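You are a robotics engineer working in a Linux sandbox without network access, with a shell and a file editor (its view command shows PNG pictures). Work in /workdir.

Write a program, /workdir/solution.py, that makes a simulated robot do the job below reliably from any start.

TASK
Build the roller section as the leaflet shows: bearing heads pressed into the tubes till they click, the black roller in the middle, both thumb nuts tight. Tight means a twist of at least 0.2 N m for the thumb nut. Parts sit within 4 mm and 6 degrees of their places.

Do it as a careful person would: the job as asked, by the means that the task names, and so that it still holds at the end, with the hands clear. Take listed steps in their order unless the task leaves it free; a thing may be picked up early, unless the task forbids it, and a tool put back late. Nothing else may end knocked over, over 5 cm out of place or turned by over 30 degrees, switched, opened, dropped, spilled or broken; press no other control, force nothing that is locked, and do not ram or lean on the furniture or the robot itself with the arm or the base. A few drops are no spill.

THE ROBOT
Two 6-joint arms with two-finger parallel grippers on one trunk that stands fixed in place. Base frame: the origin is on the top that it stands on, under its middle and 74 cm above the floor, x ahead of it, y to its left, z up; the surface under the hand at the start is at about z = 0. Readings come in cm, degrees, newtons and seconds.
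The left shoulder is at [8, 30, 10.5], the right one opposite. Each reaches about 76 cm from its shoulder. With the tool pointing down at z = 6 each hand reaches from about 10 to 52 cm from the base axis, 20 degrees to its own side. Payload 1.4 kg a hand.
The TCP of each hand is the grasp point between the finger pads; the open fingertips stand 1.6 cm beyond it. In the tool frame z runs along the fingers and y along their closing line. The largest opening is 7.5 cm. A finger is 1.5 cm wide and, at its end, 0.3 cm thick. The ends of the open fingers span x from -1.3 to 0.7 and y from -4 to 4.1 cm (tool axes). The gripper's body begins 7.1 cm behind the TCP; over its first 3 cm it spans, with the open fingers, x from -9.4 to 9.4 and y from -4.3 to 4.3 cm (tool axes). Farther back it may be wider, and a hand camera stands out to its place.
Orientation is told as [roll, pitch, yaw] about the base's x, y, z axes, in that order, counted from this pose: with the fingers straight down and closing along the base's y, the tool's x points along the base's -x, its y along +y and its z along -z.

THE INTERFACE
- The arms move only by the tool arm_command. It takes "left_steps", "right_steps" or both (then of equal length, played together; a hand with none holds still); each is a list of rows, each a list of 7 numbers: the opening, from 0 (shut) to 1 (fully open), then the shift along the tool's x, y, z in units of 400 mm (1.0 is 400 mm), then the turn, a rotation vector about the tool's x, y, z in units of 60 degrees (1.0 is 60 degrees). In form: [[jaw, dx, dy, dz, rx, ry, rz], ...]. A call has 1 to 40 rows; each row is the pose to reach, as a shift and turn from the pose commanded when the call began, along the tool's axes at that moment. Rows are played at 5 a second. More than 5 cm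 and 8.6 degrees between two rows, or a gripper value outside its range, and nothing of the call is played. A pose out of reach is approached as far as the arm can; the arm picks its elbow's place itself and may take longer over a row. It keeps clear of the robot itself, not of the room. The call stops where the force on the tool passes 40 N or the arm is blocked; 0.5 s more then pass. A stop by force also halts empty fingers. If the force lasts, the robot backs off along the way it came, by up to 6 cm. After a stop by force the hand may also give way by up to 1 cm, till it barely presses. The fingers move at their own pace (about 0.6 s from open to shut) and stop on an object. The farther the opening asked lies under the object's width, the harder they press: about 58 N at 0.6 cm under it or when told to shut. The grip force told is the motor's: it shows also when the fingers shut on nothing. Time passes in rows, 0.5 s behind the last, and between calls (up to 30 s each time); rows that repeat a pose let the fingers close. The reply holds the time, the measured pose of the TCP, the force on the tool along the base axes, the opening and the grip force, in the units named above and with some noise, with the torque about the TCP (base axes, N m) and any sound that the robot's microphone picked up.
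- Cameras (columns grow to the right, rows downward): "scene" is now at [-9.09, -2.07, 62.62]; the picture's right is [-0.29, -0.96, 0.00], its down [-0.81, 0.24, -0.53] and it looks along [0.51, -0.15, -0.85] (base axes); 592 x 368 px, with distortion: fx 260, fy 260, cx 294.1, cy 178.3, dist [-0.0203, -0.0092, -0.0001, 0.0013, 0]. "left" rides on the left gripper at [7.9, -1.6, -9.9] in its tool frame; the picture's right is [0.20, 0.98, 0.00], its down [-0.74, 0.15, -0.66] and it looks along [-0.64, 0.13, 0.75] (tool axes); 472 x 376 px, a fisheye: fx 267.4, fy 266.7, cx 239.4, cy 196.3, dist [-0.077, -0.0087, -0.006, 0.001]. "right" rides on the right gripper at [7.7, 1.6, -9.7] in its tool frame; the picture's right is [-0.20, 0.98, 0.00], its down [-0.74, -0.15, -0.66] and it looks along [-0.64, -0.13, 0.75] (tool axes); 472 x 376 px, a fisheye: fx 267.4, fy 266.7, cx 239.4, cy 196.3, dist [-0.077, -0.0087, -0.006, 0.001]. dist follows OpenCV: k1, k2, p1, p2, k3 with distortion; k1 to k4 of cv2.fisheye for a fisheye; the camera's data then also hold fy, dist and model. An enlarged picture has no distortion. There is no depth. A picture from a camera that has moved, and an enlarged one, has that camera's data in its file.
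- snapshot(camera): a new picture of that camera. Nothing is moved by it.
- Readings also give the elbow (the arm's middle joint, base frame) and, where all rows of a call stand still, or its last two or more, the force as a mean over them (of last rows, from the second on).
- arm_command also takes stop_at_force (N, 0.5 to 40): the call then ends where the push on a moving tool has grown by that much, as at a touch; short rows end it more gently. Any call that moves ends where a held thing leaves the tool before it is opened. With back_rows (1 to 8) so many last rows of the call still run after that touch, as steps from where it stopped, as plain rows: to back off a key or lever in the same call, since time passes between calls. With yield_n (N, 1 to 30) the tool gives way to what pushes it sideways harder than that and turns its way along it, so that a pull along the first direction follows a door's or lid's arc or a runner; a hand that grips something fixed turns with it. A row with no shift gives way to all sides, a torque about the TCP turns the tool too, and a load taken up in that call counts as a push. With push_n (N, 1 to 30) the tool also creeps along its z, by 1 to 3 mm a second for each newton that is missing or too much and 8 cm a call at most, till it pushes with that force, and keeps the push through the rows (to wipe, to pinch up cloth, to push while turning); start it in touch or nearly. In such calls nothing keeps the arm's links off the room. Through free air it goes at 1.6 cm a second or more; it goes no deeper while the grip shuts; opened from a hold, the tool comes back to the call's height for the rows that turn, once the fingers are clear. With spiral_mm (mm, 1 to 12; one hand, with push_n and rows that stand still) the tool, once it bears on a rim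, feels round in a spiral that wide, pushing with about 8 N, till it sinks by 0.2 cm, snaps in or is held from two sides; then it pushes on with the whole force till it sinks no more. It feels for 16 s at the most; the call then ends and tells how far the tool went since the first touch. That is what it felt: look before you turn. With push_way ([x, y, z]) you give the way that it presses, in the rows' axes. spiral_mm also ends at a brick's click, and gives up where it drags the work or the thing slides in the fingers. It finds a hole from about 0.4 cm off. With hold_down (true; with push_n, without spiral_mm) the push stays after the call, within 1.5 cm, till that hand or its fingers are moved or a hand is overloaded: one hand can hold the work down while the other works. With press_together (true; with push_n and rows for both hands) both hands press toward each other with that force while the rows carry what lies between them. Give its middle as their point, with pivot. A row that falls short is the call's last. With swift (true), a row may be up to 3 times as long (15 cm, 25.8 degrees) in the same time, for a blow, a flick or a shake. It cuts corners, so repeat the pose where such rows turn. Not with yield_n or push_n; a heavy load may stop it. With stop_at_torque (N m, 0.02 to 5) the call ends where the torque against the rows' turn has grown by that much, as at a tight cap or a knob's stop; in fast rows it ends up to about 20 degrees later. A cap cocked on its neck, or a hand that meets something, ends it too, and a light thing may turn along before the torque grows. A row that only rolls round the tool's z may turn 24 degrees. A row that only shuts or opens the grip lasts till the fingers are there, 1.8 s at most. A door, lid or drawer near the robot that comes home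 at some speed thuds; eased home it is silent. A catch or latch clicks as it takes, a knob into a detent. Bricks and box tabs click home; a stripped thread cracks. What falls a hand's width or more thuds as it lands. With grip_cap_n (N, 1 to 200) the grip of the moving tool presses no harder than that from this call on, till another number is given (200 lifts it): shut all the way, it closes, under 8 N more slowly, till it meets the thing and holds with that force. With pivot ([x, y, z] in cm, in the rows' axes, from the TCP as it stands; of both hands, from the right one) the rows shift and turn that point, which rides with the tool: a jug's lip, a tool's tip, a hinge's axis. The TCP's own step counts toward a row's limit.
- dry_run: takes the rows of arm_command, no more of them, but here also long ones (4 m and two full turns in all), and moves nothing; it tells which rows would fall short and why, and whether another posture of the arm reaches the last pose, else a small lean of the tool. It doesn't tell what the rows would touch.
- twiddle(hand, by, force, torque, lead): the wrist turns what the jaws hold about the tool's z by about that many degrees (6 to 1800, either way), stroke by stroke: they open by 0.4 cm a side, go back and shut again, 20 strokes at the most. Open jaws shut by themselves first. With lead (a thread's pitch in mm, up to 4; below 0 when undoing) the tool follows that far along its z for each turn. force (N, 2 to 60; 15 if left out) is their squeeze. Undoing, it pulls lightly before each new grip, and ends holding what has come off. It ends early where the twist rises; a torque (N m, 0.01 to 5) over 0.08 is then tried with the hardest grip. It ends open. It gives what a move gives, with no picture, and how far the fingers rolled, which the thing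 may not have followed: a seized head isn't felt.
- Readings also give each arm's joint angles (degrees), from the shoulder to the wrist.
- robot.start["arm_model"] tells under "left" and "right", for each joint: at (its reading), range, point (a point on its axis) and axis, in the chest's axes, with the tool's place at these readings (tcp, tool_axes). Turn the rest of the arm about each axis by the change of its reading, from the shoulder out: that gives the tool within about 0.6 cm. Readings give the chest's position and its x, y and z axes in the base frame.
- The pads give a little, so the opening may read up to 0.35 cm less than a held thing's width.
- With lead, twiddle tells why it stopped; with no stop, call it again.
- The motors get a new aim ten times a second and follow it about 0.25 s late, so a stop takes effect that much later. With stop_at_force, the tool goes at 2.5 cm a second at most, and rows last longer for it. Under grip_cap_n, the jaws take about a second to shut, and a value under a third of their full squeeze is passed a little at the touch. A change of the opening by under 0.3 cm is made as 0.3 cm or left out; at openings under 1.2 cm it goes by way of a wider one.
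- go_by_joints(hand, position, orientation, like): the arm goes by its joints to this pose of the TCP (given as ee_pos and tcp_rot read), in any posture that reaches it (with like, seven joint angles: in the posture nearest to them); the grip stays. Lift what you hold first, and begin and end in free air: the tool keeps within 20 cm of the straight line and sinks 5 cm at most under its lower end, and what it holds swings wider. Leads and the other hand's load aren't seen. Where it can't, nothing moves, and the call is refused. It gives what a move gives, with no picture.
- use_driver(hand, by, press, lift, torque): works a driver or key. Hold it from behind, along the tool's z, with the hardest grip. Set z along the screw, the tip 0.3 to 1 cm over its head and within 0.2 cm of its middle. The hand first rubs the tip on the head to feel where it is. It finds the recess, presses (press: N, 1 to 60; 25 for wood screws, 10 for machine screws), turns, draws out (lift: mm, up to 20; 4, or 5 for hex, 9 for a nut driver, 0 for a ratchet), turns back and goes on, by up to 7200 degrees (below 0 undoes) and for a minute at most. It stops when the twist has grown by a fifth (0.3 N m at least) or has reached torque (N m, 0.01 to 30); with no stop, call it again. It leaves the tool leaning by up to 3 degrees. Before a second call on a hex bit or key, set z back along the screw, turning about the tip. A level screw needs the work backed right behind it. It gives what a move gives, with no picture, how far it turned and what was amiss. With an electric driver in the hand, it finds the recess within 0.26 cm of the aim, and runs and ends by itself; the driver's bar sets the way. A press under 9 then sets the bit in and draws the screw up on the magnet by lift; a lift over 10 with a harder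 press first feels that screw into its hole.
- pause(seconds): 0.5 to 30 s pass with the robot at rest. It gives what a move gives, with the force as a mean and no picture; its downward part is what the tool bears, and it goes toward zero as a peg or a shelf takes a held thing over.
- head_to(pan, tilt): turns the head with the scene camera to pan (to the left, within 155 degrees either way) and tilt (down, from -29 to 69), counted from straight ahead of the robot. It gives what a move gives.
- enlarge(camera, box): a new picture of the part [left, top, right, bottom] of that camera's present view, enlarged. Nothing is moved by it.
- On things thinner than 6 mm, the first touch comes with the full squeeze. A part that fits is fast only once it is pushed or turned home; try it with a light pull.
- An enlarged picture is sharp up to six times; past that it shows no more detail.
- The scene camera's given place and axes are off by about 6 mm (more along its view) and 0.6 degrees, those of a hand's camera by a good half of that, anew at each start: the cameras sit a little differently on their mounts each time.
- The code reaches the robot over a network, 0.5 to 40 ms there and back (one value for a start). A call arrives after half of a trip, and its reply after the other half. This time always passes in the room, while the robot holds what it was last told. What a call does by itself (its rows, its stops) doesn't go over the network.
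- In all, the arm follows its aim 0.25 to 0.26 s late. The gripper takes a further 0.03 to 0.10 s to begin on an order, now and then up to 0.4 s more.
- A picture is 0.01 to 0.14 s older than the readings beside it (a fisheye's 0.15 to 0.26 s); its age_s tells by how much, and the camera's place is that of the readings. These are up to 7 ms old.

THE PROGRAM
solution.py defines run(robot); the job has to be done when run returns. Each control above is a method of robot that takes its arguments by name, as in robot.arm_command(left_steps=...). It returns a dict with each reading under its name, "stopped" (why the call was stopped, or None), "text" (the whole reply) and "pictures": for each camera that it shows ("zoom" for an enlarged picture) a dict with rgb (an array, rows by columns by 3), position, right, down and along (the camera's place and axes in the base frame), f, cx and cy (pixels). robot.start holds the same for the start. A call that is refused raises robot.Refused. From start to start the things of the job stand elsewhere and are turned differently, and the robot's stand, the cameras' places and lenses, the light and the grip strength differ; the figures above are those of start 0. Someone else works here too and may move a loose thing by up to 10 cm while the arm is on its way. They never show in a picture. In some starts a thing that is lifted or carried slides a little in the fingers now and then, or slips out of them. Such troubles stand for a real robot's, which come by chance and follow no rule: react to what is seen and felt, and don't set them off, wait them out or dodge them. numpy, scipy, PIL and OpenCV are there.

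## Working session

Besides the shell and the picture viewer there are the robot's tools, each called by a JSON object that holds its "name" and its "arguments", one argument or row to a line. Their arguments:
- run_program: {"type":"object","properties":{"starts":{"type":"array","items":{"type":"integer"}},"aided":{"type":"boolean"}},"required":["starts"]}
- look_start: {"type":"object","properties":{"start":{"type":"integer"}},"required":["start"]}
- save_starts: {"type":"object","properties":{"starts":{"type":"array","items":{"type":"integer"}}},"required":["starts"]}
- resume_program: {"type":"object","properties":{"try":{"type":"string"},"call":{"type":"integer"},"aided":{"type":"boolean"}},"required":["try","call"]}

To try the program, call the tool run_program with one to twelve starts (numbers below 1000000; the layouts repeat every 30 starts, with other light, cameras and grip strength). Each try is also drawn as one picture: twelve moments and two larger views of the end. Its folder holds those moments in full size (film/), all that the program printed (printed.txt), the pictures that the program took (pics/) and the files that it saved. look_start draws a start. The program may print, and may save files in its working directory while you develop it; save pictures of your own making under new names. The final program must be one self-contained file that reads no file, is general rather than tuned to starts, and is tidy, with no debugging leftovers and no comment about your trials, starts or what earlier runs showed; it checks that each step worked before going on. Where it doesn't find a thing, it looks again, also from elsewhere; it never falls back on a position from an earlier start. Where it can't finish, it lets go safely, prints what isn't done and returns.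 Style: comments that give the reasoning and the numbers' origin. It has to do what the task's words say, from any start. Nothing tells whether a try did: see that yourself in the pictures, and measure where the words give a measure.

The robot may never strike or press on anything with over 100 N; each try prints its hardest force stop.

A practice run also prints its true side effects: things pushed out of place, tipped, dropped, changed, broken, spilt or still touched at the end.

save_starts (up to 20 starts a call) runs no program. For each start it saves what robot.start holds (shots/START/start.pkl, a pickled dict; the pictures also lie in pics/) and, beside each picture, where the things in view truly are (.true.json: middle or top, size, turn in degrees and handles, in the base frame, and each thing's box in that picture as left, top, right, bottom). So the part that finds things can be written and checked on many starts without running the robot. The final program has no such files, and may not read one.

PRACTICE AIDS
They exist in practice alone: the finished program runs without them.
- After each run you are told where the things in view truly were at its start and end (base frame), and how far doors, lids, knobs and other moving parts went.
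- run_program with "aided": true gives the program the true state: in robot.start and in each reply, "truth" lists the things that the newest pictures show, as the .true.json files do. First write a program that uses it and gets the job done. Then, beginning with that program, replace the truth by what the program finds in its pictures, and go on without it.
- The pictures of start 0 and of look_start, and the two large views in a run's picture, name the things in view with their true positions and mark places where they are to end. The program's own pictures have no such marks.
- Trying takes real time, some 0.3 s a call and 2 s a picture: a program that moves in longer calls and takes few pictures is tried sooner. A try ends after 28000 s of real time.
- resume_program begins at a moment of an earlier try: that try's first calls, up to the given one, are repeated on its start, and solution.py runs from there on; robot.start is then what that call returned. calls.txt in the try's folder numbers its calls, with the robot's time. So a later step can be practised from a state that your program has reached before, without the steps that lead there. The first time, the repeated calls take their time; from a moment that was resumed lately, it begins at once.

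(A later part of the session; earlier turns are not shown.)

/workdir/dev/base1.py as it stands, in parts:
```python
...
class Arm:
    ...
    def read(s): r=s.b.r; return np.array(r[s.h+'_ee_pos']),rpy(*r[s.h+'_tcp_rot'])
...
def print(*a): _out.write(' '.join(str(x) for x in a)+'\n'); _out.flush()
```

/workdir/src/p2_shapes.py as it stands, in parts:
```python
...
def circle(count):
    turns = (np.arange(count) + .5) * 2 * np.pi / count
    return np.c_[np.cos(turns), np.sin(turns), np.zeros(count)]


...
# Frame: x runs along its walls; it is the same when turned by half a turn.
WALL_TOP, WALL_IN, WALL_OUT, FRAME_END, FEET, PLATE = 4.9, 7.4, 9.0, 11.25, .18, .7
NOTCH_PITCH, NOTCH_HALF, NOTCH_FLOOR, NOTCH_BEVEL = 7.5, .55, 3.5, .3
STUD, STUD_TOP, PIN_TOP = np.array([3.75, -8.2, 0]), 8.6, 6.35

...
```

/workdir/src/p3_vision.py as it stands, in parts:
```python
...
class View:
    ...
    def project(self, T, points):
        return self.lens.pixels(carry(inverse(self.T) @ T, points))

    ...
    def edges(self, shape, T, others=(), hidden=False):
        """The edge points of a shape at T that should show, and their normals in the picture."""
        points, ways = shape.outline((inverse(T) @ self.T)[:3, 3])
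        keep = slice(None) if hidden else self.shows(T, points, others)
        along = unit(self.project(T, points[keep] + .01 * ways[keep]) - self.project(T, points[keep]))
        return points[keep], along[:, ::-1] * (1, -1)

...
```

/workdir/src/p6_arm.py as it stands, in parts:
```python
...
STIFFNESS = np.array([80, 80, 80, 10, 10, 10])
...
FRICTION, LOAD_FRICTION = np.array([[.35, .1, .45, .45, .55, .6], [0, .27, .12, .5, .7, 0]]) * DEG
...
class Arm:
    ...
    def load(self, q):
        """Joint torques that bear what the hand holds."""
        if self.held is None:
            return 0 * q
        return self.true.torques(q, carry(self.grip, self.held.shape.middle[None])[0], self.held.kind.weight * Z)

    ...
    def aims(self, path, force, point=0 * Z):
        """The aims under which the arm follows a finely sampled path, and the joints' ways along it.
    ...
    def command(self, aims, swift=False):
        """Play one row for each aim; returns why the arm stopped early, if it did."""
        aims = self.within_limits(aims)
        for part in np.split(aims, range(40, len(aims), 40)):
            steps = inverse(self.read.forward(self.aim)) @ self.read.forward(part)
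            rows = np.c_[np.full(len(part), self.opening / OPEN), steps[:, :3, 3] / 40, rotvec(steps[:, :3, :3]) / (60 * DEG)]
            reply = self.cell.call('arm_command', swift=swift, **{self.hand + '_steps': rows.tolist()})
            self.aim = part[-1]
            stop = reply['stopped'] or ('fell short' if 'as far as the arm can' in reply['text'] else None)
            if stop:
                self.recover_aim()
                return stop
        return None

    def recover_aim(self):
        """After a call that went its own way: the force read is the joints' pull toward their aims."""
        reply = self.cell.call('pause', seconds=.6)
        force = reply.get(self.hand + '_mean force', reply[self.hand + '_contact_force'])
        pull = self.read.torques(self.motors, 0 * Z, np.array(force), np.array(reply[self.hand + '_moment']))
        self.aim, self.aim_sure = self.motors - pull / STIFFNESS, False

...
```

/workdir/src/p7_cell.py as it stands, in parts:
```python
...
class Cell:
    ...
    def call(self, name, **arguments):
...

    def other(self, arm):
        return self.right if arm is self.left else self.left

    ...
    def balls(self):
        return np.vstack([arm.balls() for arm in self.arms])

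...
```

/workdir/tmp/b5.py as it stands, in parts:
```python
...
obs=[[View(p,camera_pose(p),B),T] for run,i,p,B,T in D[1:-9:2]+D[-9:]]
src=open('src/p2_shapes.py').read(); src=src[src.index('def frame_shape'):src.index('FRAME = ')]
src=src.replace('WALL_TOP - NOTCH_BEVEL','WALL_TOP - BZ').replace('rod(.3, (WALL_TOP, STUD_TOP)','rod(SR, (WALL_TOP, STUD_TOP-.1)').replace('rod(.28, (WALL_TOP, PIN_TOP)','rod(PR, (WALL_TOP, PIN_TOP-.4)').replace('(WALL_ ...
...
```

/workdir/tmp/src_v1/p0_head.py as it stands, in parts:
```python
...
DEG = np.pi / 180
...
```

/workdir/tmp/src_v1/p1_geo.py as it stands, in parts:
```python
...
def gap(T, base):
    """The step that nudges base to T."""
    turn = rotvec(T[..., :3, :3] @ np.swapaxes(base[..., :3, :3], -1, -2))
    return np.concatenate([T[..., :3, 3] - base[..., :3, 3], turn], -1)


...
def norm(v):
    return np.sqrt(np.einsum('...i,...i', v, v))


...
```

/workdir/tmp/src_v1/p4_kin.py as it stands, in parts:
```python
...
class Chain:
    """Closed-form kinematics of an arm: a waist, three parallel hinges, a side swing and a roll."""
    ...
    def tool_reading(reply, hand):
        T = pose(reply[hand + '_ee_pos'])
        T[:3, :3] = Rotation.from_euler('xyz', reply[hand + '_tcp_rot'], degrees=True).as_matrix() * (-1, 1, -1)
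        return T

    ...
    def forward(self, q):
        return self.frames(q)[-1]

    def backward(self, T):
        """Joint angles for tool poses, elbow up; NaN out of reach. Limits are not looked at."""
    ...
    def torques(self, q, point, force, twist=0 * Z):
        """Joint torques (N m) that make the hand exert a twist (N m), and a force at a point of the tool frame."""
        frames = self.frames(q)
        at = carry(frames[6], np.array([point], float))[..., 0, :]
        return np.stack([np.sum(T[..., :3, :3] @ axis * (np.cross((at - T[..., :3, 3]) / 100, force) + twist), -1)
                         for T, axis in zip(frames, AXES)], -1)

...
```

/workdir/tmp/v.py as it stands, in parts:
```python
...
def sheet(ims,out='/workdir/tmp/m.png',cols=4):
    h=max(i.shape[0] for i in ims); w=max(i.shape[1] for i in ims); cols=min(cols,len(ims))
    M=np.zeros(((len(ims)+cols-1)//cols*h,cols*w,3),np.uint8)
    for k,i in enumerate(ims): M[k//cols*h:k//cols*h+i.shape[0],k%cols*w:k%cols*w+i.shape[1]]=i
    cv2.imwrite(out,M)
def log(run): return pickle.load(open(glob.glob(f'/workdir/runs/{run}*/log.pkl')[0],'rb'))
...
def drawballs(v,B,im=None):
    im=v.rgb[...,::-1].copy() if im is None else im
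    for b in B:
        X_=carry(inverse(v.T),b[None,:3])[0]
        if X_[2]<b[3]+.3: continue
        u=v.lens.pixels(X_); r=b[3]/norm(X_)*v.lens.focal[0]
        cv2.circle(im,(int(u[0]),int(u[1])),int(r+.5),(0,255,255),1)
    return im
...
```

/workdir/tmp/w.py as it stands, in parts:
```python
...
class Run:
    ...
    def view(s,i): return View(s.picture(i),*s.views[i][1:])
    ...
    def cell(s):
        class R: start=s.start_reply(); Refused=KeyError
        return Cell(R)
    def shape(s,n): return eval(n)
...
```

```bash
cd /workdir && grep -n "nut" runs/027_start17/out.txt | grep -v "sight" | cut -c1-200 | head -60; cat tmp/fits.py; cat tmp/f3.py
```

```text
14:[14|11] found thumb nut 1.25 [30.33 39.2   1.29] err[-0.17 -0.3  -0.81] t0
15:[14|11] found thumb nut 1.11 [22.37 45.58  0.87] err[-0.43 -0.82 -0.23] t48
629:[882|1737] pick left thumb nut [30.36 39.54  2.12] 2.09 1.86 [-0.17  0.    2.23] [ 0.17  0.   -0.98]
635:[891|1780]   took thumb nut 2.52 2.62 [-0.12 -0.14 -0.05]
637:[894|1784] hover left thumb nut 1.11 [34.06 17.03  8.1 ] [-0.  0.  1.] [ 0.18 -0.05 -0.98]
657:[915|1812]   descent thumb nut [-0.21  0.08  0.57] [0.4, -0.7, 5.3]
673:[931|1833]   descent thumb nut [-0.3  -0.04  0.57] [0.2, -0.3, 10.0]
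685:[943|1849]   descent thumb nut [-0.02  0.09  0.33] [0.5, -0.6, 1.0]
694:[952|1862]   descent thumb nut [-0.16  0.06  0.54] [1.1, -0.4, 5.3]
706:[964|1878]   descent thumb nut [-0.11  0.12 -0.09] [2.6, 0.5, 2.0]
709:[969|1884] CHECKPOINT nut on
861:[1148|2174] pick left thumb nut [22.64 46.39  1.14] 4.16 3.46 [-0.44  0.    2.47] [ 0.34  0.   -0.94]
867:[1157|2217]   took thumb nut 1.00 2.62 [0.37 0.81 0.72]
868:[1160|2222] SETBACK the fingers missed the thumb nut
876:[1171|2228] found thumb nut 1.10 [36.29 -1.89  1.74] err[  2.19 -18.89  -6.56] t0
878:[1171|2228] pick left thumb nut [36.58 -1.9   1.33] 3.91 34.48 [1.3  0.   1.25] [-1.  0. -0.]
880:[1178|2278] found thumb nut 0.95 [36.1  -0.89  2.93] err[  2.   -17.89  -5.37] t0
881:[1178|2278] pick right thumb nut [36.1  -0.89  2.93] 4.88 40.00 [1.28 0.   1.48] [-0.98  0.   -0.17]
883:[1184|2299] found thumb nut 1.17 [42.14  6.71  1.89] err[  8.04 -10.29  -6.41] t0
884:[1184|2299] SETBACK no hand can get at the thumb nut
891:[1196|2314] SETBACK no hand can get at the thumb nut
898:[1206|2346] SETBACK no hand can get at the thumb nut
905:[1216|2379] SETBACK no hand can get at the thumb nut
912:[1226|2411] found thumb nut 1.24 [24.04 46.27  1.74] err[-10.06  29.27  -6.56] t0
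913:[1226|2411] pick left thumb nut [24.34 46.71  1.14] 4.48 5.01 [-0.64  0.    2.02] [ 0.64  0.   -0.77]
919:[1235|2453]   took thumb nut 2.55 2.62 [ 0.12 -0.64  0.16]
921:[1238|2457] hover left thumb nut 4.03 [40.61  0.23  8.1 ] [-0.  0.  1.] [ 0.49 -0.37 -0.79]
941:[1259|2488]   descent thumb nut [-0.16 -0.49 -0.14] [-1.2, 0.4, 3.4]
953:[1271|2506]   descent thumb nut [-0.01 -0.47  0.32] [-1.4, -0.6, 5.0]
974:[1292|2537]   descent thumb nut [ 0.16 -0.62  0.47] [-0.5, 0.5, 4.3]
983:[1301|2552]   descent thumb nut [ 0.16 -0.49  0.46] [-0.7, 0.4, 5.5]
1004:[1322|2583]   descent thumb nut [ 0.31 -0.37  0.33] [-0.4, -0.2, 3.1]
1025:[1343|2611]   descent thumb nut [-0.02 -0.24 -0.12] [1.3, -2.7, -1.4]
1028:[1348|2618] CHECKPOINT nut on
exec(open('/workdir/tmp/w.py').read())
R=Run(sys.argv[1]); a=[int(x) for x in sys.argv[2:]]; lo,hi=(a+[10**6])[:2] if a else (0,10**6)
best={}
for f in R.fits:
    k=(f['view'],f['shape'],tuple(f['guess'][:3,3].round(3)))
    if lo<=f['n']<=hi and (k not in best or f['edges']+.5*min(f['colour'],.8)>best[k]['edges']+.5*min(best[k]['colour'],.8)): best[k]=f
fs=list(best.values())[:16]; sheet([R.show(f,size=400 if len(fs)>4 else 470) for f in fs],cols=4)
exec(open('/workdir/tmp/w.py').read())
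ims=[]; TR=[]
def true_error(thing,T=None):
    m=thing.middle(); n={'steel tube':'steel','black tube':'rubber'}.get(thing.name,thing.name)
    c=[t for t in TR if n in t['name'] and 'centre' in t]
    if not c: return ''
    t=min(c,key=lambda t:norm(np.array(t['centre'])-m)); return f"{(m-t['centre']).round(1)} t{t['tilt']}/{angle(thing.T[:3,2],Z)/DEG:.0f}"
_n=note
def note(*a): pass
for name in sys.argv[2:]:
    name=SURVEYS[int(name)] if name.isdigit() else name; (s,v),=surveys([name]); R=Run(name); c=R.cell(); c.survey=lambda:v; t=time.time(); TR=truth(s)
    c.take_stock(); e={id(t):true_error(t) for t in c.things}
    print('==',s,f'{time.time()-t:.0f}s missing',[KINDS[k].name if k in KINDS else 'board' if k is BOARD else 'block' for k in c.missing],'leaflet',c.leaflet.shape is LEAFLET,'cradles',len(c.cradles),'frame',e[id(c.frame)],'boards',[(round(t.score,2),t.T[:2,3].round(1).tolist()) for t in c.all_of(BOARD,BLOCK)])
    print('   ','; '.join(f"{t.name.split()[-1]} {t.score:.2f} {e[id(t)]}" for t in c.things if t.kind and (t.score<1.05 or norm(np.array(e[id(t)].split(']')[0][1:].split(),float))>1.0)),flush=True)
    im=drawballs(v,np.vstack([k.balls for k in c.clutter]))
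    for th in c.things+[c.leaflet]:
        for p in v.project(th.T,th.shape.skin if th is c.leaflet else v.edges(th.shape,th.T)[0]): cv2.circle(im,(int(p[0]),int(p[1])),2,(255,0,255),-1)
    for p in v.project(pose(),c.bare[c.bare[:,3]>4,:3]): cv2.circle(im,(int(p[0]),int(p[1])),3,(255,255,255),-1)
    ims.append(cv2.resize(im,None,fx=.42,fy=.42,interpolation=cv2.INTER_AREA))
sheet(ims,cols=1,out=f'/workdir/tmp/m{sys.argv[1]}.png')
```

```bash
cd /workdir && sed -n 857,912p runs/027_start17/out.txt | cut -c1-200; OMP_NUM_THREADS=1 python tmp/fits.py 027_start17 1148 1260
```

```text
[1148|2174]   sight frame 0.91 1.00 84 [-0.38  0.   -0.02] 0.92 err[ 4.55 33.12 -0.8 ] t0
[1148|2174]   sight thumb nut 0.81 1.00 76 [-0.04 -0.01  0.08] 1.41 err[-11.5   29.36  -7.08] t0
[1148|2174]   sight frame 0.91 0.99 105 [-0.37  0.03 -0.09] 0.07 err[-0.45 25.95 -3.89] t0
[1148|2174]   sight frame 0.82 1.00 108 [ 0.1  -0.05 -0.12] 0.16 err[ -0.38 -29.66  -3.92] t0
[1148|2174] pick left thumb nut [22.64 46.39  1.14] 4.16 3.46 [-0.44  0.    2.47] [ 0.34  0.   -0.94]
[1151|2209]   sight thumb nut 0.85 1.00 79 [ 0.04 -0.07  0.22] 2.65 err[-0.13 -0.11  0.24] t48
[1153|2213]    settle 0.56 [-0.03  0.54 -0.11]
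[1154|2214]    settle 0.31 [-0.01  0.3  -0.07]
[1155|2215]    settle 0.27 [-0.    0.26 -0.07]
[1156|2216]    settle 0.13 [-0.02  0.13 -0.  ]
[1157|2217]   took thumb nut 1.00 2.62 [0.37 0.81 0.72]
[1160|2222] SETBACK the fingers missed the thumb nut
[1171|2228]   sight frame 0.64 0.78 994 [-0.28 -0.09  0.39] 0.11 err[-0.32  0.14  0.71] t0
[1171|2228] frame 0.96 [37.34  8.62  0.09] [-1.    0.06 -0.  ]
[1171|2228]   sight frame 0.91 1.00 83 [ 1.09 -0.79  0.19] 0.65 err[ 6.03 32.32 -0.59] t0
[1171|2228]   sight thumb nut 0.36 0.84 80 [ 1.37 -0.82  1.36] 16.40 err[-10.19  28.44  -5.81] t0
[1171|2228]   sight frame 0.83 1.00 105 [ 0.86 -0.33 -0.04] 0.07 err[ 0.79 25.59 -3.84] t0
[1171|2228]   sight frame 0.81 1.00 108 [ 0.09 -0.05 -0.12] 0.16 err[ -0.38 -29.66  -3.92] t0
[1171|2228] found frame 1.13 [44.45 41.74  2.61] 
[1171|2228] found thumb nut 1.10 [36.29 -1.89  1.74] err[  2.19 -18.89  -6.56] t0
[1171|2228] found frame 1.23 [38.21 34.21  0.53] 
[1171|2228] pick left thumb nut [36.58 -1.9   1.33] 3.91 34.48 [1.3  0.   1.25] [-1.  0. -0.]
[1174|2265]   sight thumb nut 0.00 0.00 0 [0. 0. 0.] 0.00 err[  2.48 -18.9   -6.97] t0
[1178|2278] found thumb nut 0.95 [36.1  -0.89  2.93] err[  2.   -17.89  -5.37] t0
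[1178|2278] pick right thumb nut [36.1  -0.89  2.93] 4.88 40.00 [1.28 0.   1.48] [-0.98  0.   -0.17]
[1181|2292]   sight thumb nut 0.54 0.44 73 [-0.02 -0.05 -1.29] 30.59 err[  2.   -17.58  -6.96] t0
[1184|2299] found thumb nut 1.17 [42.14  6.71  1.89] err[  8.04 -10.29  -6.41] t0
[1184|2299] SETBACK no hand can get at the thumb nut
[1196|2314]   sight frame 0.65 0.78 991 [-0.24 -0.08  0.34] 0.19 err[-0.29  0.16  0.67] t0
[1196|2314] frame 0.96 [37.35  8.63  0.09] [-1.    0.06 -0.  ]
[1196|2314]   sight frame 0.80 1.00 108 [ 0.09 -0.05 -0.11] 0.16 err[ -0.38 -29.66  -3.91] t0
[1196|2314]   sight frame 0.87 1.00 83 [-0.33 -0.27  0.43] 1.18 err[ 6.69 32.86 -1.36] t0
[1196|2314]   sight frame 0.86 0.99 105 [ 0.01  0.01 -0.01] 0.02 err[ 0.82 25.61 -3.88] t0
[1196|2314]   sight thumb nut 0.83 1.00 48 [ 0.11 -0.01  0.09] 5.56 err[  8.51 -10.49  -6.91] t0
[1196|2314] SETBACK no hand can get at the thumb nut
[1206|2346]   sight frame 0.65 0.78 990 [-0.25 -0.09  0.34] 0.21 err[-0.29  0.16  0.67] t0
[1206|2346] frame 0.96 [37.35  8.63  0.09] [-1.    0.06 -0.  ]
[1206|2346]   sight frame 0.81 1.00 108 [ 0.1  -0.05 -0.12] 0.18 err[ -0.38 -29.66  -3.92] t0
[1206|2346]   sight frame 0.88 1.00 83 [-0.34 -0.28  0.44] 1.16 err[ 6.69 32.86 -1.35] t0
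[1206|2346]   sight frame 0.84 0.99 105 [ 0.01  0.01 -0.01] 0.01 err[ 0.81 25.61 -3.88] t0
[1206|2346]   sight thumb nut 0.94 1.00 34 [-0.44 -0.12 -0.37] 5.41 err[  7.96 -10.59  -7.38] t0
[1206|2346] SETBACK no hand can get at the thumb nut
[1216|2379]   sight frame 0.65 0.78 990 [-0.24 -0.09  0.34] 0.20 err[-0.29  0.16  0.67] t0
[1216|2379] frame 0.96 [37.35  8.63  0.09] [-1.    0.06 -0.  ]
[1216|2379]   sight frame 0.82 1.00 108 [ 0.09 -0.05 -0.12] 0.15 err[ -0.39 -29.66  -3.92] t0
[1216|2379]   sight frame 0.87 1.00 83 [-0.34 -0.27  0.44] 1.15 err[ 6.69 32.86 -1.36] t0
[1216|2379]   sight frame 0.84 1.00 105 [ 0.  0. -0.] 0.01 err[ 0.81 25.61 -3.87] t0
[1216|2379]   sight thumb nut 0.83 1.00 48 [ 0.11 -0.01  0.09] 5.54 err[  8.51 -10.49  -6.91] t0
[1216|2379] SETBACK no hand can get at the thumb nut
[1226|2411]   sight frame 0.65 0.78 991 [-0.25 -0.09  0.35] 0.18 err[-0.3   0.16  0.67] t0
[1226|2411] frame 0.96 [37.34  8.62  0.1 ] [-1.    0.06 -0.  ]
[1226|2411]   sight frame 0.81 1.00 108 [ 0.09 -0.05 -0.12] 0.16 err[ -0.39 -29.66  -3.92] t0
[1226|2411]   sight frame 0.88 1.00 83 [-0.34 -0.28  0.44] 1.16 err[ 6.69 32.85 -1.35] t0
[1226|2411]   sight frame 0.83 0.99 105 [ 0.  0. -0.] 0.00 err[ 0.81 25.61 -3.87] t0
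[1226|2411]   sight thumb nut 0.78 1.00 27 [-0.53 -0.58 -0.51] 9.00 err[  7.87 -11.19  -7.54] t0
[1226|2411] found thumb nut 1.24 [24.04 46.27  1.74] err[-10.06  29.27  -6.56] t0
```

View /workdir/tmp/m.png

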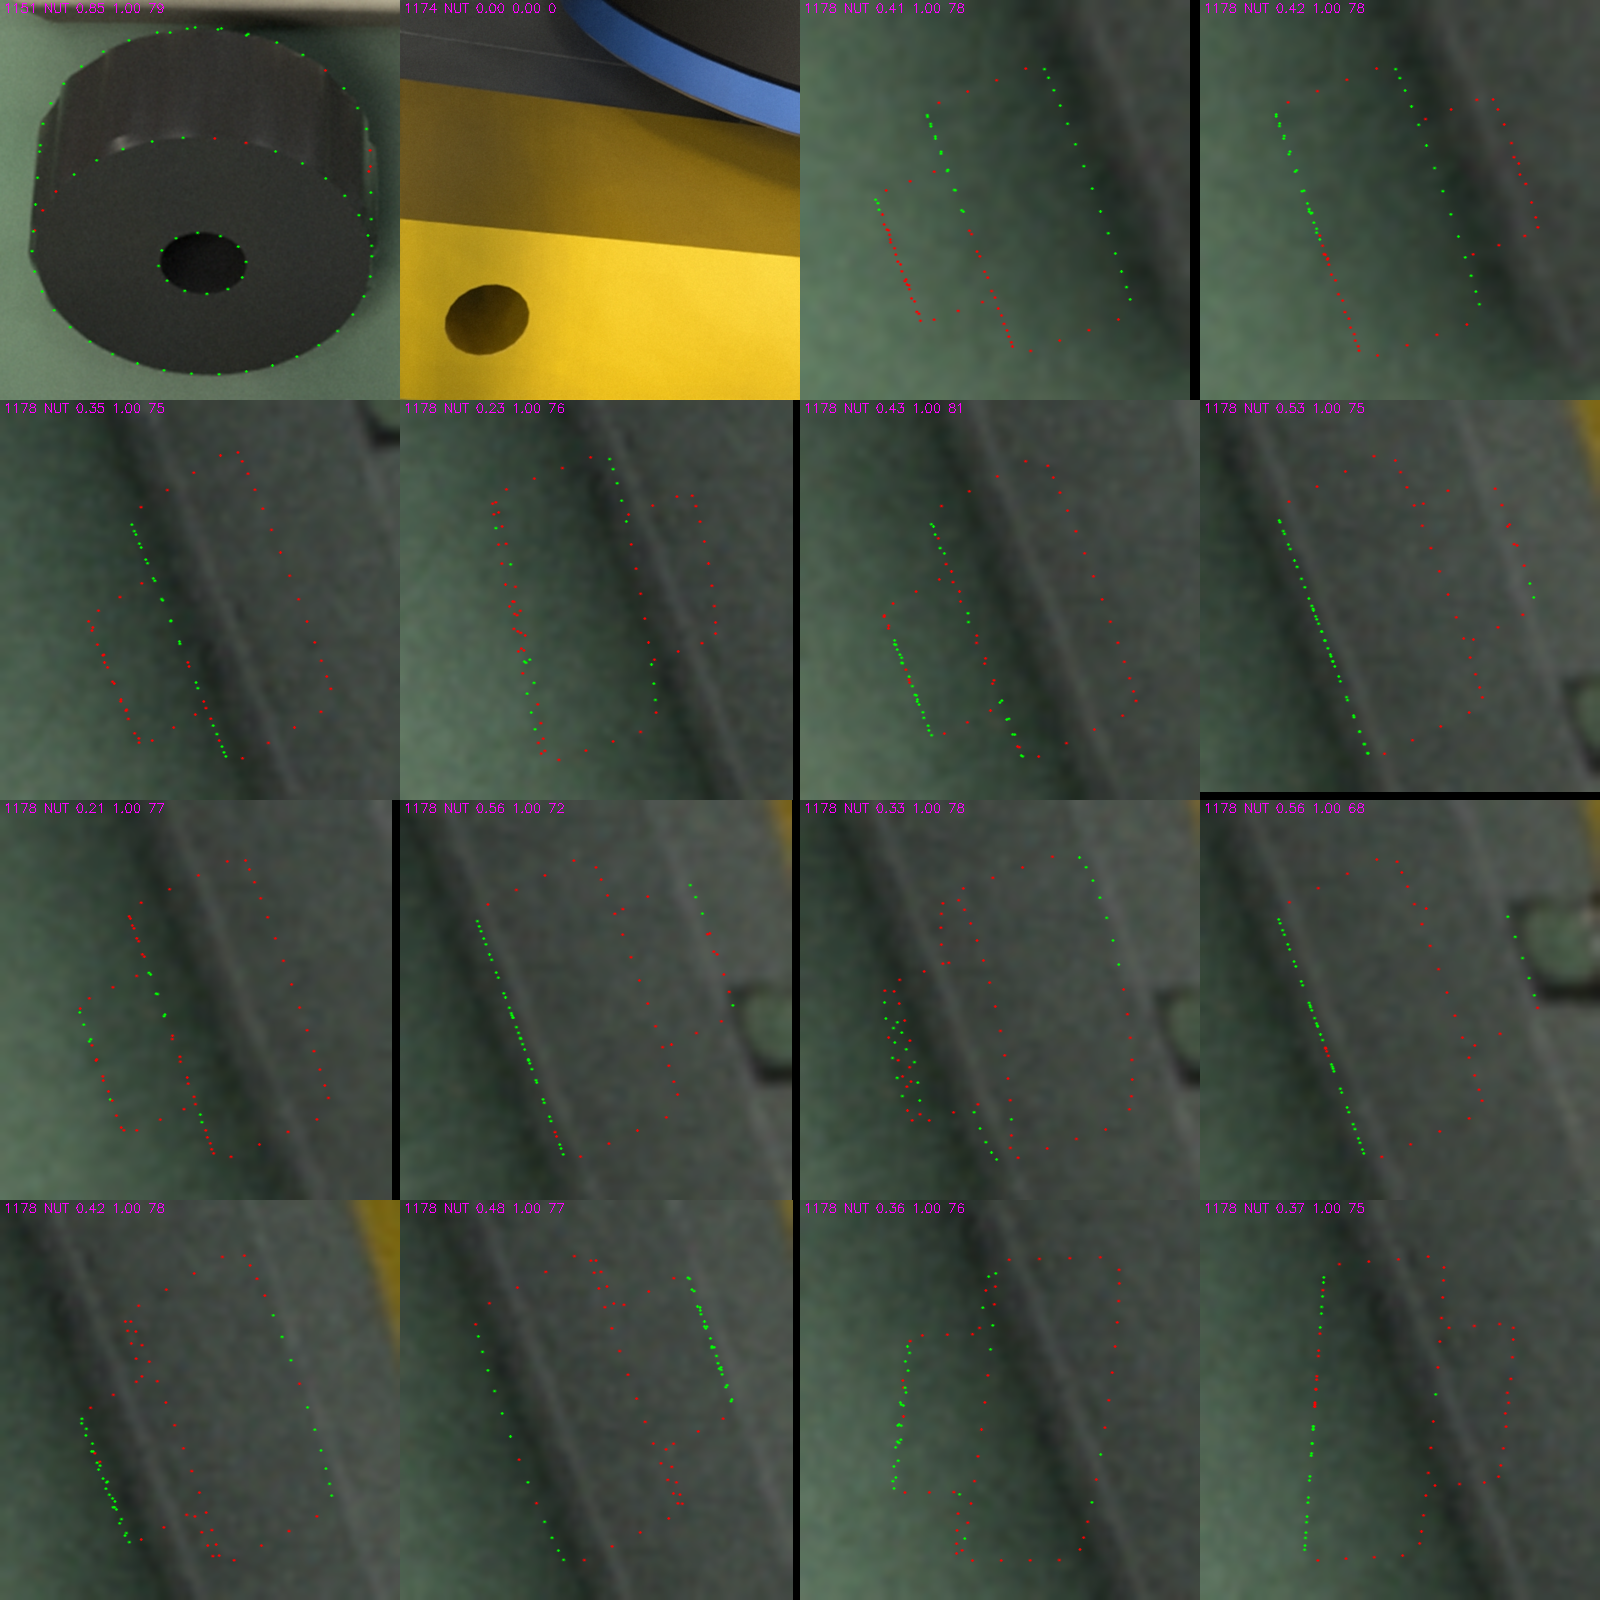

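```bash
cd /workdir && cat > tmp/h3.py <<'E'
exec(open('/workdir/tmp/w.py').read())
R=Run(sys.argv[1]); ims=[]
for n in map(int,sys.argv[2:]):
    f=[f for f in R.fits if f['n']==n][0]; v=R.view(f['view']); im=drawballs(v,v.balls[v.balls[:,3]<.6])
    for nm,T in f['others']+[(f['shape'],f['T'])]:
        if nm:
            for p in v.project(T,v.edges(R.shape(nm),T)[0]): cv2.circle(im,(int(p[0]),int(p[1])),3,(255,0,255),-1)
    ims.append(im)
sheet(ims,cols=2)
E
OMP_NUM_THREADS=1 python tmp/h3.py 027_start17 1151 1229; python - <<'E'
import pickle,numpy as np
d=pickle.load(open('/workdir/runs/027_start17/dbg.pkl','rb'))
for i in range(1150,1162):
    n,k,r=d['log'][i]; print(i,n,r.get('left_ee_pos'),r.get('left_tcp_rot'),r.get('left_contact_force'),r.get('left_grip_width'))
E
```

```text
1150 pause [19.5, 45.35, 7.26] [-16.0, 26.0, 164.4] [0.3, 0.9, 0.8] 6.14
1151 enlarge None None None None
1152 arm_command [20.61, 45.34, 5.02] [-17.5, 27.2, 165.1] [-0.9, 0.2, 0.1] 3.85
1153 arm_command [22.02, 45.97, 3.3] [-18.0, 27.7, 164.8] [-1.8, -0.1, 3.1] 3.85
1154 arm_command [22.0, 46.21, 3.26] [-18.0, 27.4, 165.7] [-1.5, 0.6, 0.8] 3.85
1155 arm_command [21.99, 46.26, 3.27] [-18.2, 27.3, 165.6] [-1.4, 0.4, 1.0] 3.85
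1156 arm_command [22.0, 46.38, 3.19] [-18.4, 27.2, 165.5] [-0.4, 0.0, 2.0] 3.85
1157 arm_command [22.33, 47.35, 3.98] [-22.1, 27.7, 163.8] [-1.2, -0.1, 3.7] 1.0
1158 arm_command [22.39, 47.33, 4.04] [-22.3, 27.8, 163.7] [0.1, 1.5, 0.0] 1.0
1159 arm_command [22.47, 47.21, 4.01] [-22.2, 27.8, 163.4] [-0.6, 0.5, 0.0] 5.0
1160 arm_command [19.82, 45.69, 7.97] [-21.8, 27.4, 163.7] [0.3, 0.4, -0.7] 5.0
1161 arm_command [19.82, 45.66, 7.98] [-21.8, 27.4, 163.6] [1.7, 0.5, -1.9] 5.0
```

View /workdir/tmp/m.png

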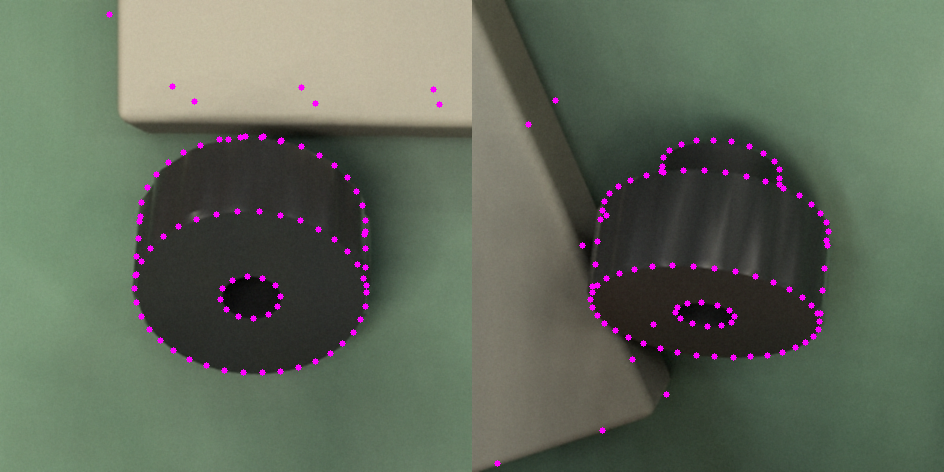

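```bash
cd /workdir && cat > tmp/i1.py <<'E'
exec(open('/workdir/tmp/w.py').read())
D=[]
for d in sorted(glob.glob(f'/workdir/runs/{sys.argv[1]}_start*')):
    R=Run(d.split('/')[-1]); F=[dict(f,start=R.start) for f in R.extra['follow'] if f['sure'] and not np.any(f['force']) and norm(f['miss'][:3])<2]
    if R.start in (14,): F=[f for f in F if f['n']<318]
    D+=F
print(len(D))
for by in set(f['by'] for f in D):
    m=np.array([f['miss'] for f in D if f['by']==by]); print(by,len(m),'mean',m[:,:3].mean(0),'sd',m[:,:3].std(0),'p90',np.percentile(norm(m[:,:3]),90).round(2))
for j in range(6):
    S=[f for f in D if abs(f['goal'][j]-f['q0'][j])>2*DEG and abs(f['way'][j])>.99 and f['by'] in('slide','draw_off','travel')]
    for by in ('slide','travel'):
        s=[f for f in S if (f['by']=='travel')==(by=='travel')]
        y=np.array([(f['lag'][j]-f['load'][j]/STIFFNESS[j]) for f in s])/DEG; w=np.array([f['way'][j] for f in s]); b=np.array([f['burden'][j] for f in s])
        A=np.c_[w,w*abs(b),b,np.ones(len(b))]; x=np.linalg.lstsq(A,y,rcond=None)[0]
        cur=w*(FRICTION[j]+LOAD_FRICTION[j]*abs(b))/DEG
        # per arm
        res=[];fr=[]
        for st in sorted(set(f['start'] for f in s)):
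            for h in ('left','right'):
                k=np.array([f['start']==st and f['hand']==h for f in s])
                if k.sum()>5: g=(y[k]*cur[k]).sum()/(cur[k]**2).sum(); fr.append(g); res+=list(y[k]-g*cur[k])
        print(j,by,len(s),'fit',x,'res',(y-A@x).std().round(2),'cur',(y-cur).std().round(2),'per-arm',np.std(res).round(2),np.array(fr).round(1))
E
OMP_NUM_THREADS=1 python tmp/i1.py 027
```

```text
1814
travel 719 mean [-0.1  -0.01 -0.14] sd [0.17 0.22 0.38] p90 0.86
draw_off 308 mean [-0.06  0.01 -0.23] sd [0.16 0.18 0.37] p90 0.82
slide 641 mean [-0.06 -0.04  0.03] sd [0.14 0.19 0.44] p90 0.9
tighten 146 mean [-0.09 -0.11  0.02] sd [0.18 0.27 0.32] p90 0.9
0 slide 64 fit [0.32 1.35 4.79 0.22] res 0.55 cur 0.58 per-arm 0.7 [0.6 1.6 1.1 1.3]
0 travel 687 fit [ 0.25 -0.15  0.56  0.02] res 0.28 cur 0.31 per-arm 0.28 [0.7 0.8 0.8 0.7 0.6 0.6 0.7 0.5 0.6 0.9 1.  0.7 0.3 0.6 0.7]
1 slide 397 fit [0.01 0.32 0.02 0.05] res 0.54 cur 0.55 per-arm 0.52 [1.1 1.  1.2 0.8 1.3 1.  1.1 0.9 1.1 0.9 1.2 0.8 1.2 0.9]
1 travel 668 fit [0.01 0.28 0.04 0.05] res 0.47 cur 0.48 per-arm 0.46 [0.8 0.8 0.9 0.8 1.1 1.  0.9 1.  1.1 0.9 0.9 1.  0.8 1.  0.9]
2 slide 719 fit [-0.09  0.37 -0.21 -0.57] res 0.49 cur 0.55 per-arm 0.51 [1.3 1.3 1.2 1.2 1.2 1.2 1.2 1.2 1.3 1.3 1.2 1.6 1.2 1.2]
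2 travel 690 fit [ 0.25  0.18  0.01 -0.12] res 0.52 cur 0.52 per-arm 0.51 [1.  0.7 0.8 1.  1.  1.1 0.9 1.1 0.8 0.9 1.  1.  0.9 1.  0.9]
3 slide 895 fit [ 0.74  0.16  0.35 -0.07] res 0.57 cur 0.63 per-arm 0.62 [1.  1.2 0.9 1.1 1.  1.2 1.  1.3 1.  1.5 1.1 1.8 1.2 1.2]
3 travel 659 fit [0.33 0.8  0.17 0.05] res 0.49 cur 0.53 per-arm 0.5 [1.4 1.  1.2 0.9 1.2 1.2 1.3 1.2 1.3 1.2 1.3 0.9 1.4 1.  1. ]
4 slide 44 fit [ 0.8   3.85 -1.46  0.29] res 0.71 cur 0.94 per-arm 0.54 [3.7 1.3 1.2]
4 travel 608 fit [0.55 0.71 0.56 0.02] res 0.42 cur 0.44 per-arm 0.43 [1.  1.1 1.1 1.1 0.9 0.9 1.3 1.  1.3 1.  1.  1.  1.2 1.  1.3]
5 slide 52 fit [   0.81   28.44 -103.78    0.09] res 0.51 cur 0.56 per-arm 0.53 [1.5 1.3 2.2 1.2]
5 travel 661 fit [0.66 1.35 2.58 0.01] res 0.32 cur 0.33 per-arm 0.31 [1.1 1.3 1.3 1.1 1.  0.8 1.1 1.2 0.9 1.1 1.3 1.2 0.9 1.  1.3]
```

```bash
cd /workdir && grep -n "fell short" -B14 -A8 runs/027_start5/out.txt | cut -c1-260; python - <<'E'
import pickle,numpy as np
np.set_printoptions(precision=2,suppress=True,linewidth=200)
d=pickle.load(open('/workdir/runs/027_start5/dbg.pkl','rb'))
for i in range(986,993):
    n,k,r=d['log'][i]; print(i,n,len(k.get('left_steps',[])),k.get('swift'),r.get('left_joint angles'),r.get('left_contact_force'),r.get('left_grip_width'))
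m=d['log'][0][2]['arm_model']['left']; print(m['range'])
E
python - <<'E'
import json
for t in json.load(open('/workdir/shots/17/pics/000_scene.true.json'))['things']: print(t['name'],t['centre'],t.get('size'),t.get('yaw'),t.get('tilt'))
E
```

```text
726-[973|1720]    twist 2 0.24 -0.01 [0.04 0.01 0.56]
727-[974|1722]    twist 10 0.39 0.14 [ 0.05 -0.01  0.56]
728-[975|1723]    twist 12 0.41 0.17 [ 0.05 -0.03  0.58]
729-[976|1724]    twist 14 0.59 0.34 [ 0.03 -0.04  0.58]
730-[977|1726]    twist 16 0.56 0.31 [-0.04 -0.04  0.57]
731-[978|1727]    twist 18 0.69 0.44 [-0.02 -0.05  0.58]
732-[978|1727]   stroke 2204.00 1 0.25 err[0.34 0.27 0.  ] t0 err[0.29 0.19 0.1 ] t0
733-[981|1732]    settle 1.26 [ 0.07  0.02 -1.25]
734-[982|1733]    settle 0.76 [-0.01 -0.07 -0.75]
735-[983|1734]    settle 0.39 [-0.02 -0.07 -0.38]
736-[985|1736]    twist 2 0.56 0.32 [0.01 0.02 0.41]
737-[986|1738]    twist 4 0.72 0.48 [0.05 0.01 0.43]
738-[986|1738]   stroke 2220.00 2 0.25 err[0.34 0.27 0.  ] t0 err[0.29 0.19 0.1 ] t0
739-[990|1744]   > arm_command left hand out of reach, approached as far as the arm can: row 7 (row 7: joint 4 at its end (1 is at the shoulder); short by 0.7 cm and 0.0 degrees)
740:[991|1746] SETBACK the left arm stopped: fell short
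741-[1003|1754]   sight frame 0.75 0.84 920 [-0.17  0.01  0.19] 0.20 err[0.14 0.21 0.3 ] t0
742-[1003|1754] frame 1.08 [38.49 -5.82  0.1 ] [-0.99 -0.1  -0.  ]
743-[1003|1754]   sight frame 0.90 1.00 83 [ 0.11  0.04 -0.08] 0.91 err[ 4.11 33.68 -0.48] t0
744-[1003|1754]   sight thumb nut 0.88 0.87 76 [-0.02 -0.04  0.07] 0.40 err[0.37 0.36 0.09] t0
745-[1003|1754]   sight thumb nut 0.79 0.77 76 [-0.31 -0.06 -0.43] 1.29 err[0.27 0.29 0.12] t0
746-[1003|1754]   sight frame 0.90 1.00 108 [ 0.14  0.05 -0.15] 0.25 err[-0.37 26.24 -3.95] t0
747-[1003|1754]   sight frame 0.97 0.98 108 [ 0.09 -0.04 -0.12] 0.20 err[ -0.68 -29.79  -3.92] t0
748-[1003|1754] CHECKPOINT nut on
986 arm_command 4 False [44.2, 27.5, 0.0, 74.1, 74.3, 100.2, 67.6] [-0.6, 0.3, -2.5] 2.5
987 arm_command 4 False [44.2, 27.5, 0.0, 74.1, 74.4, 100.5, 67.5] [-0.9, 0.7, -5.8] 2.5
988 arm_command 2 False [44.1, 27.5, 0.0, 74.1, 74.3, 100.5, 67.5] [-0.1, -0.9, -1.3] 4.6
989 arm_command 5 True [43.8, 27.6, 0.0, 72.0, 78.8, 101.0, 80.6] [-1.4, 1.2, -1.6] 4.6
990 arm_command 9 False [45.4, 28.2, 0.0, 62.1, 87.6, 101.6, 82.2] [-1.8, 2.2, -0.6] 4.6
991 pause 0 None [45.4, 28.1, 0.0, 62.1, 87.6, 101.7, 82.2] [-2.0, 1.5, -0.2] 4.6
992 arm_command 3 False [45.4, 28.1, 0.0, 63.0, 87.6, 101.7, 82.2] [0.1, -0.3, 0.6] 4.6
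[[-148.0, 173.0], [-88.0, 118.0], [0.0, 0.0], [2.0, 175.0], [-88.0, 88.0], [2.0, 178.0], [-118.0, 118.0]]
roller frame [37.4, 8.6, 4.4] [18.0, 22.5, 8.7] -93.0 0
steel roller tube [45.8, 29.0, 3.7] [5.0, 5.0, 13.0] 0.0 90
rubber roller tube [29.8, 29.0, 3.7] [5.0, 5.0, 13.0] 0.0 90
steel roller tube [37.8, 29.0, 3.7] [5.0, 5.0, 13.0] 0.0 90
side guide [28.3, -25.6, 2.4] [1.8, 22.5, 2.4] 93.0 0
side guide [35.2, -36.9, 0.9] [1.8, 22.5, 2.4] 179.0 90
bearing head [48.7, -8.2, 3.1] [5.0, 5.0, 3.8] -105.0 0
bearing head [45.6, -19.1, 3.1] [5.0, 5.0, 3.8] 88.0 0
bearing head [37.8, -11.1, 3.1] [5.0, 5.0, 3.8] 88.0 0
bearing head [37.6, -18.9, 3.1] [5.0, 5.0, 3.8] 88.0 0
bearing head [29.8, -10.9, 3.1] [5.0, 5.0, 3.8] 88.0 0
bearing head [29.6, -18.7, 3.1] [5.0, 5.0, 3.8] 88.0 0
thumb nut [22.8, 46.4, 1.1] [2.7, 2.7, 1.8] 109.0 48
thumb nut [30.5, 39.5, 2.1] [2.7, 2.7, 1.8] 90.0 0
tube board [37.5, 34.5, 1.8] [27.0, 26.0, 3.6] -90.0 0
bearing board [37.0, -20.9, 0.6] [27.0, 26.0, 1.2] -92.0 0
```

```bash
cd /workdir && cat > tmp/i2.py <<'E'
exec(open('/workdir/tmp/w.py').read())
import matplotlib; matplotlib.use('Agg'); import matplotlib.pyplot as plt
E
cat > tmp/i2.py <<'E'
exec(open('/workdir/tmp/w.py').read())
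for name in sys.argv[1:]:
    R=Run(name); c=R.cell(); print(name)
    for a in c.arms:
        rows=[]
        for f in R.extra['follow']:
            if f['hand']!=a.hand: continue
            r=R.log[f['n']][2]
            if 'left_ee_pos' not in r: continue
            m=a.read.backward(Chain.tool_reading(r,a.hand))
            pull=-a.read.torques(m,0*Z,np.array(r[a.hand+'_contact_force']),np.array(r[a.hand+'_moment']))/STIFFNESS
            rows.append(np.r_[f['n'],gap(a.read.forward(m+pull),a.read.forward(m+f['lag']))[:3],(pull-f['lag'])/DEG])
        rows=np.array(rows)
        for part in np.array_split(rows,8): print(' ',a.hand,np.median(part,0), part[:,1:4].std(0))
E
OMP_NUM_THREADS=1 python tmp/i2.py 027_start5 027_start8; grep -n go_by runs/027_start5/calls.txt | cut -c1-80
```

```text
027_start5
  left [105.5    0.01  -0.06   0.11   0.05  -0.54  -0.29   0.21  -0.15   0.03] [0.62 0.61 0.88]
  left [228.5    0.07   0.06   0.25  -0.05  -0.48  -0.27   0.45   0.21   0.31] [0.75 0.6  1.17]
  left [415.5    0.12  -0.44   1.74   0.06  -1.74  -0.75  -0.09  -1.11  -0.11] [0.65 0.6  1.23]
  left [586.5    0.11  -0.25   1.46  -0.42  -1.74  -1.21   0.94   0.48   0.12] [0.48 0.53 0.93]
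  left [817.5    0.25  -0.07   1.    -0.09  -0.86  -1.31   0.88   0.97  -0.78] [0.68 0.73 0.63]
  left [869.5    0.22  -0.12   1.31  -0.11  -1.22  -1.15   0.22   0.68  -0.89] [0.81 0.98 0.52]
  left [926.5    0.06  -0.02   0.97  -0.11  -0.67  -1.23   0.97   0.67  -0.92] [0.73 0.84 0.57]
  left [978.     0.3   -0.23   0.8   -0.04  -0.65  -1.21   0.29   0.71  -0.68] [0.83 1.07 0.95]
  right [88.   -0.05  0.03 -0.07 -0.14 -0.01 -0.21  0.13  0.09  0.12] [0.51 0.54 0.61]
  right [354.    -0.13  -0.25   0.34  -0.07  -0.6   -0.07   0.11  -0.16  -0.03] [0.56 0.45 0.81]
  right [608.    -0.12   0.01   0.54  -0.05  -0.41  -0.31  -0.12   0.27   0.11] [0.61 0.51 0.72]
  right [1053.      0.01   -0.05   -0.05   -0.12   -0.02    0.28   -0.85   -0.05   -0.09] [1.1  0.96 1.22]
  right [1107.      1.15    0.32    0.47   -0.25   -0.96    0.22   -3.71    0.73   -0.14] [1.54 0.62 0.79]
  right [1149.      1.1     0.11    0.51   -0.28   -0.96    0.14   -3.09    0.7    -0.19] [1.47 0.55 0.81]
  right [1193.      1.1     0.28    0.53   -0.28   -0.94    0.19   -3.43    0.65   -0.21] [1.58 0.73 0.84]
  right [1236.5     0.88    0.24    0.45   -0.18   -1.06    0.3    -2.58    1.     -0.18] [1.47 0.61 0.78]
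027_start8
  left [37.5   0.05 -0.09  0.05  0.04 -0.17 -0.02  0.23 -0.45  0.06] [0.49 0.79 1.08]
  left [159.5    0.02  -0.17   0.23   0.17  -0.53  -0.33  -0.37  -0.04  -0.13] [0.45 0.62 0.62]
  left [239.5    0.01   0.07   0.17   0.07  -0.55  -0.19  -0.4   -0.37   0.25] [0.25 0.45 0.58]
  left [358.5   -0.12   0.    -0.06  -0.1   -0.45  -0.2    0.64  -0.04  -0.18] [0.43 0.51 0.52]
  left [403.5   -0.04  -0.12  -0.11   0.07  -0.18   0.19  -0.34  -0.03  -0.2 ] [0.24 0.6  0.53]
  left [512.     0.24  -0.09  -0.12   0.11  -0.42  -0.27  -0.35  -0.29   0.18] [0.57 0.54 0.81]
  left [602.    -0.07  -0.03   0.11  -0.08  -0.28   0.42   0.55  -0.5   -0.02] [0.86 0.82 0.58]
  left [928.    -0.26   0.18  -0.43  -0.16  -0.1   -0.23   1.12   0.12  -0.06] [0.56 0.83 0.77]
  right [203.    -0.07   0.1    0.17   0.01  -0.41  -0.23   0.51   0.23   0.06] [0.47 0.59 0.69]
  right [472.    -0.04  -0.04   0.15   0.05  -0.25   0.1   -0.44   0.05   0.39] [0.54 0.65 0.62]
  right [691.    -0.13  -0.24   0.3   -0.01  -0.51  -0.06   0.08   0.05  -0.33] [0.55 0.76 0.67]
  right [820.    -0.5   -0.43  -0.4    0.09   1.15  -0.06   1.71  -0.04  -1.24] [0.74 0.81 0.46]
  right [877.    -0.58  -0.34  -0.41   0.18   1.11  -0.2    1.9    0.19  -1.13] [0.69 0.83 0.51]
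  right [1002.5     0.17    0.18   -0.04    0.24    0.09   -0.21   -0.13   -0.02   -0.62] [0.77 0.44 0.5 ]
  right [1058.5    -0.19    0.08   -0.33    0.25    0.96   -0.02    0.93   -0.03   -1.  ] [0.77 0.35 0.35]
  right [1113.5    -0.26    0.11   -0.23    0.28    0.85    0.11    0.82    0.18   -0.91] [0.81 0.4  0.34]
3:3 1.9 s go_by_joints
5:5 6.8 s go_by_joints
294:294 536.6 s go_by_joints
565:565 1013.5 s go_by_joints
994:994 1748.5 s go_by_joints
```

```bash
cd /workdir && cp -r src tmp/src_v2 && python - <<'E'
import re
def sub(f,a,b,n=1):
    s=open(f).read(); assert s.count(a)==n,(f,a,s.count(a)); open(f,'w').write(s.replace(a,b))
# frame heights
sub('src/p2_shapes.py','= 4.9, 7.4, 9.0, 11.25, .18, .7','= 5., 7.4, 9., 11.25, .28, .8')
sub('src/p2_shapes.py','= 7.5, .55, 3.5, .3','= 7.5, .55, 3.6, .3')
sub('src/p2_shapes.py','8.6, 6.35','8.7, 6.45')
# aims
sub('src/p6_arm.py','''                self.recover_aim()
                return stop''','''                self.cell.recover_aims()
                return stop''')
sub('src/p6_arm.py','''    def recover_aim(self):
        """After a call that went its own way: the force read is the joints' pull toward their aims."""
        reply = self.cell.call('pause', seconds=.6)
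        force''','''    def recover_aim(self, reply):
        """Estimate the aim from readings at rest: the force read is the joints' pull toward their aims."""
        force''')
sub('src/p7_cell.py','''    def other(self, arm):''','''    def recover_aims(self):
        """A stop of one arm sets the aims of both anew."""
        reply = self.call('pause', seconds=.6)
        for arm in self.arms:
            arm.recover_aim(reply)

    def other(self, arm):''')
E
grep -n "cradle" src/*.py
```

```text
src/p7_cell.py:22:        self.frame, self.things, self.cradles, self.decoys = None, [], [], []
src/p7_cell.py:156:            self.cradles = []
src/p7_cell.py:180:        # A tube that lies level on a board has not rolled off, so it lies in its cradle.
src/p7_cell.py:181:        self.cradles += [tube.T for tube in self.all_of(*STEEL, *BLACK)
src/p7_cell.py:183:                         and all(norm(tube.T[:3, 3] - cradle[:3, 3]) > 4 for cradle in self.cradles)]
src/p8_hands.py:178:        """Set what a hand holds down on the top or in a cradle, and keep hold of it."""
src/p8_hands.py:270:            for cradle in self.cradles:
src/p8_hands.py:272:                    places += [(T, 0) for T in cradle @ flip @ pose(np.outer((0, -1.5, 1.5), Z)) if vacant(T)][:1]
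```

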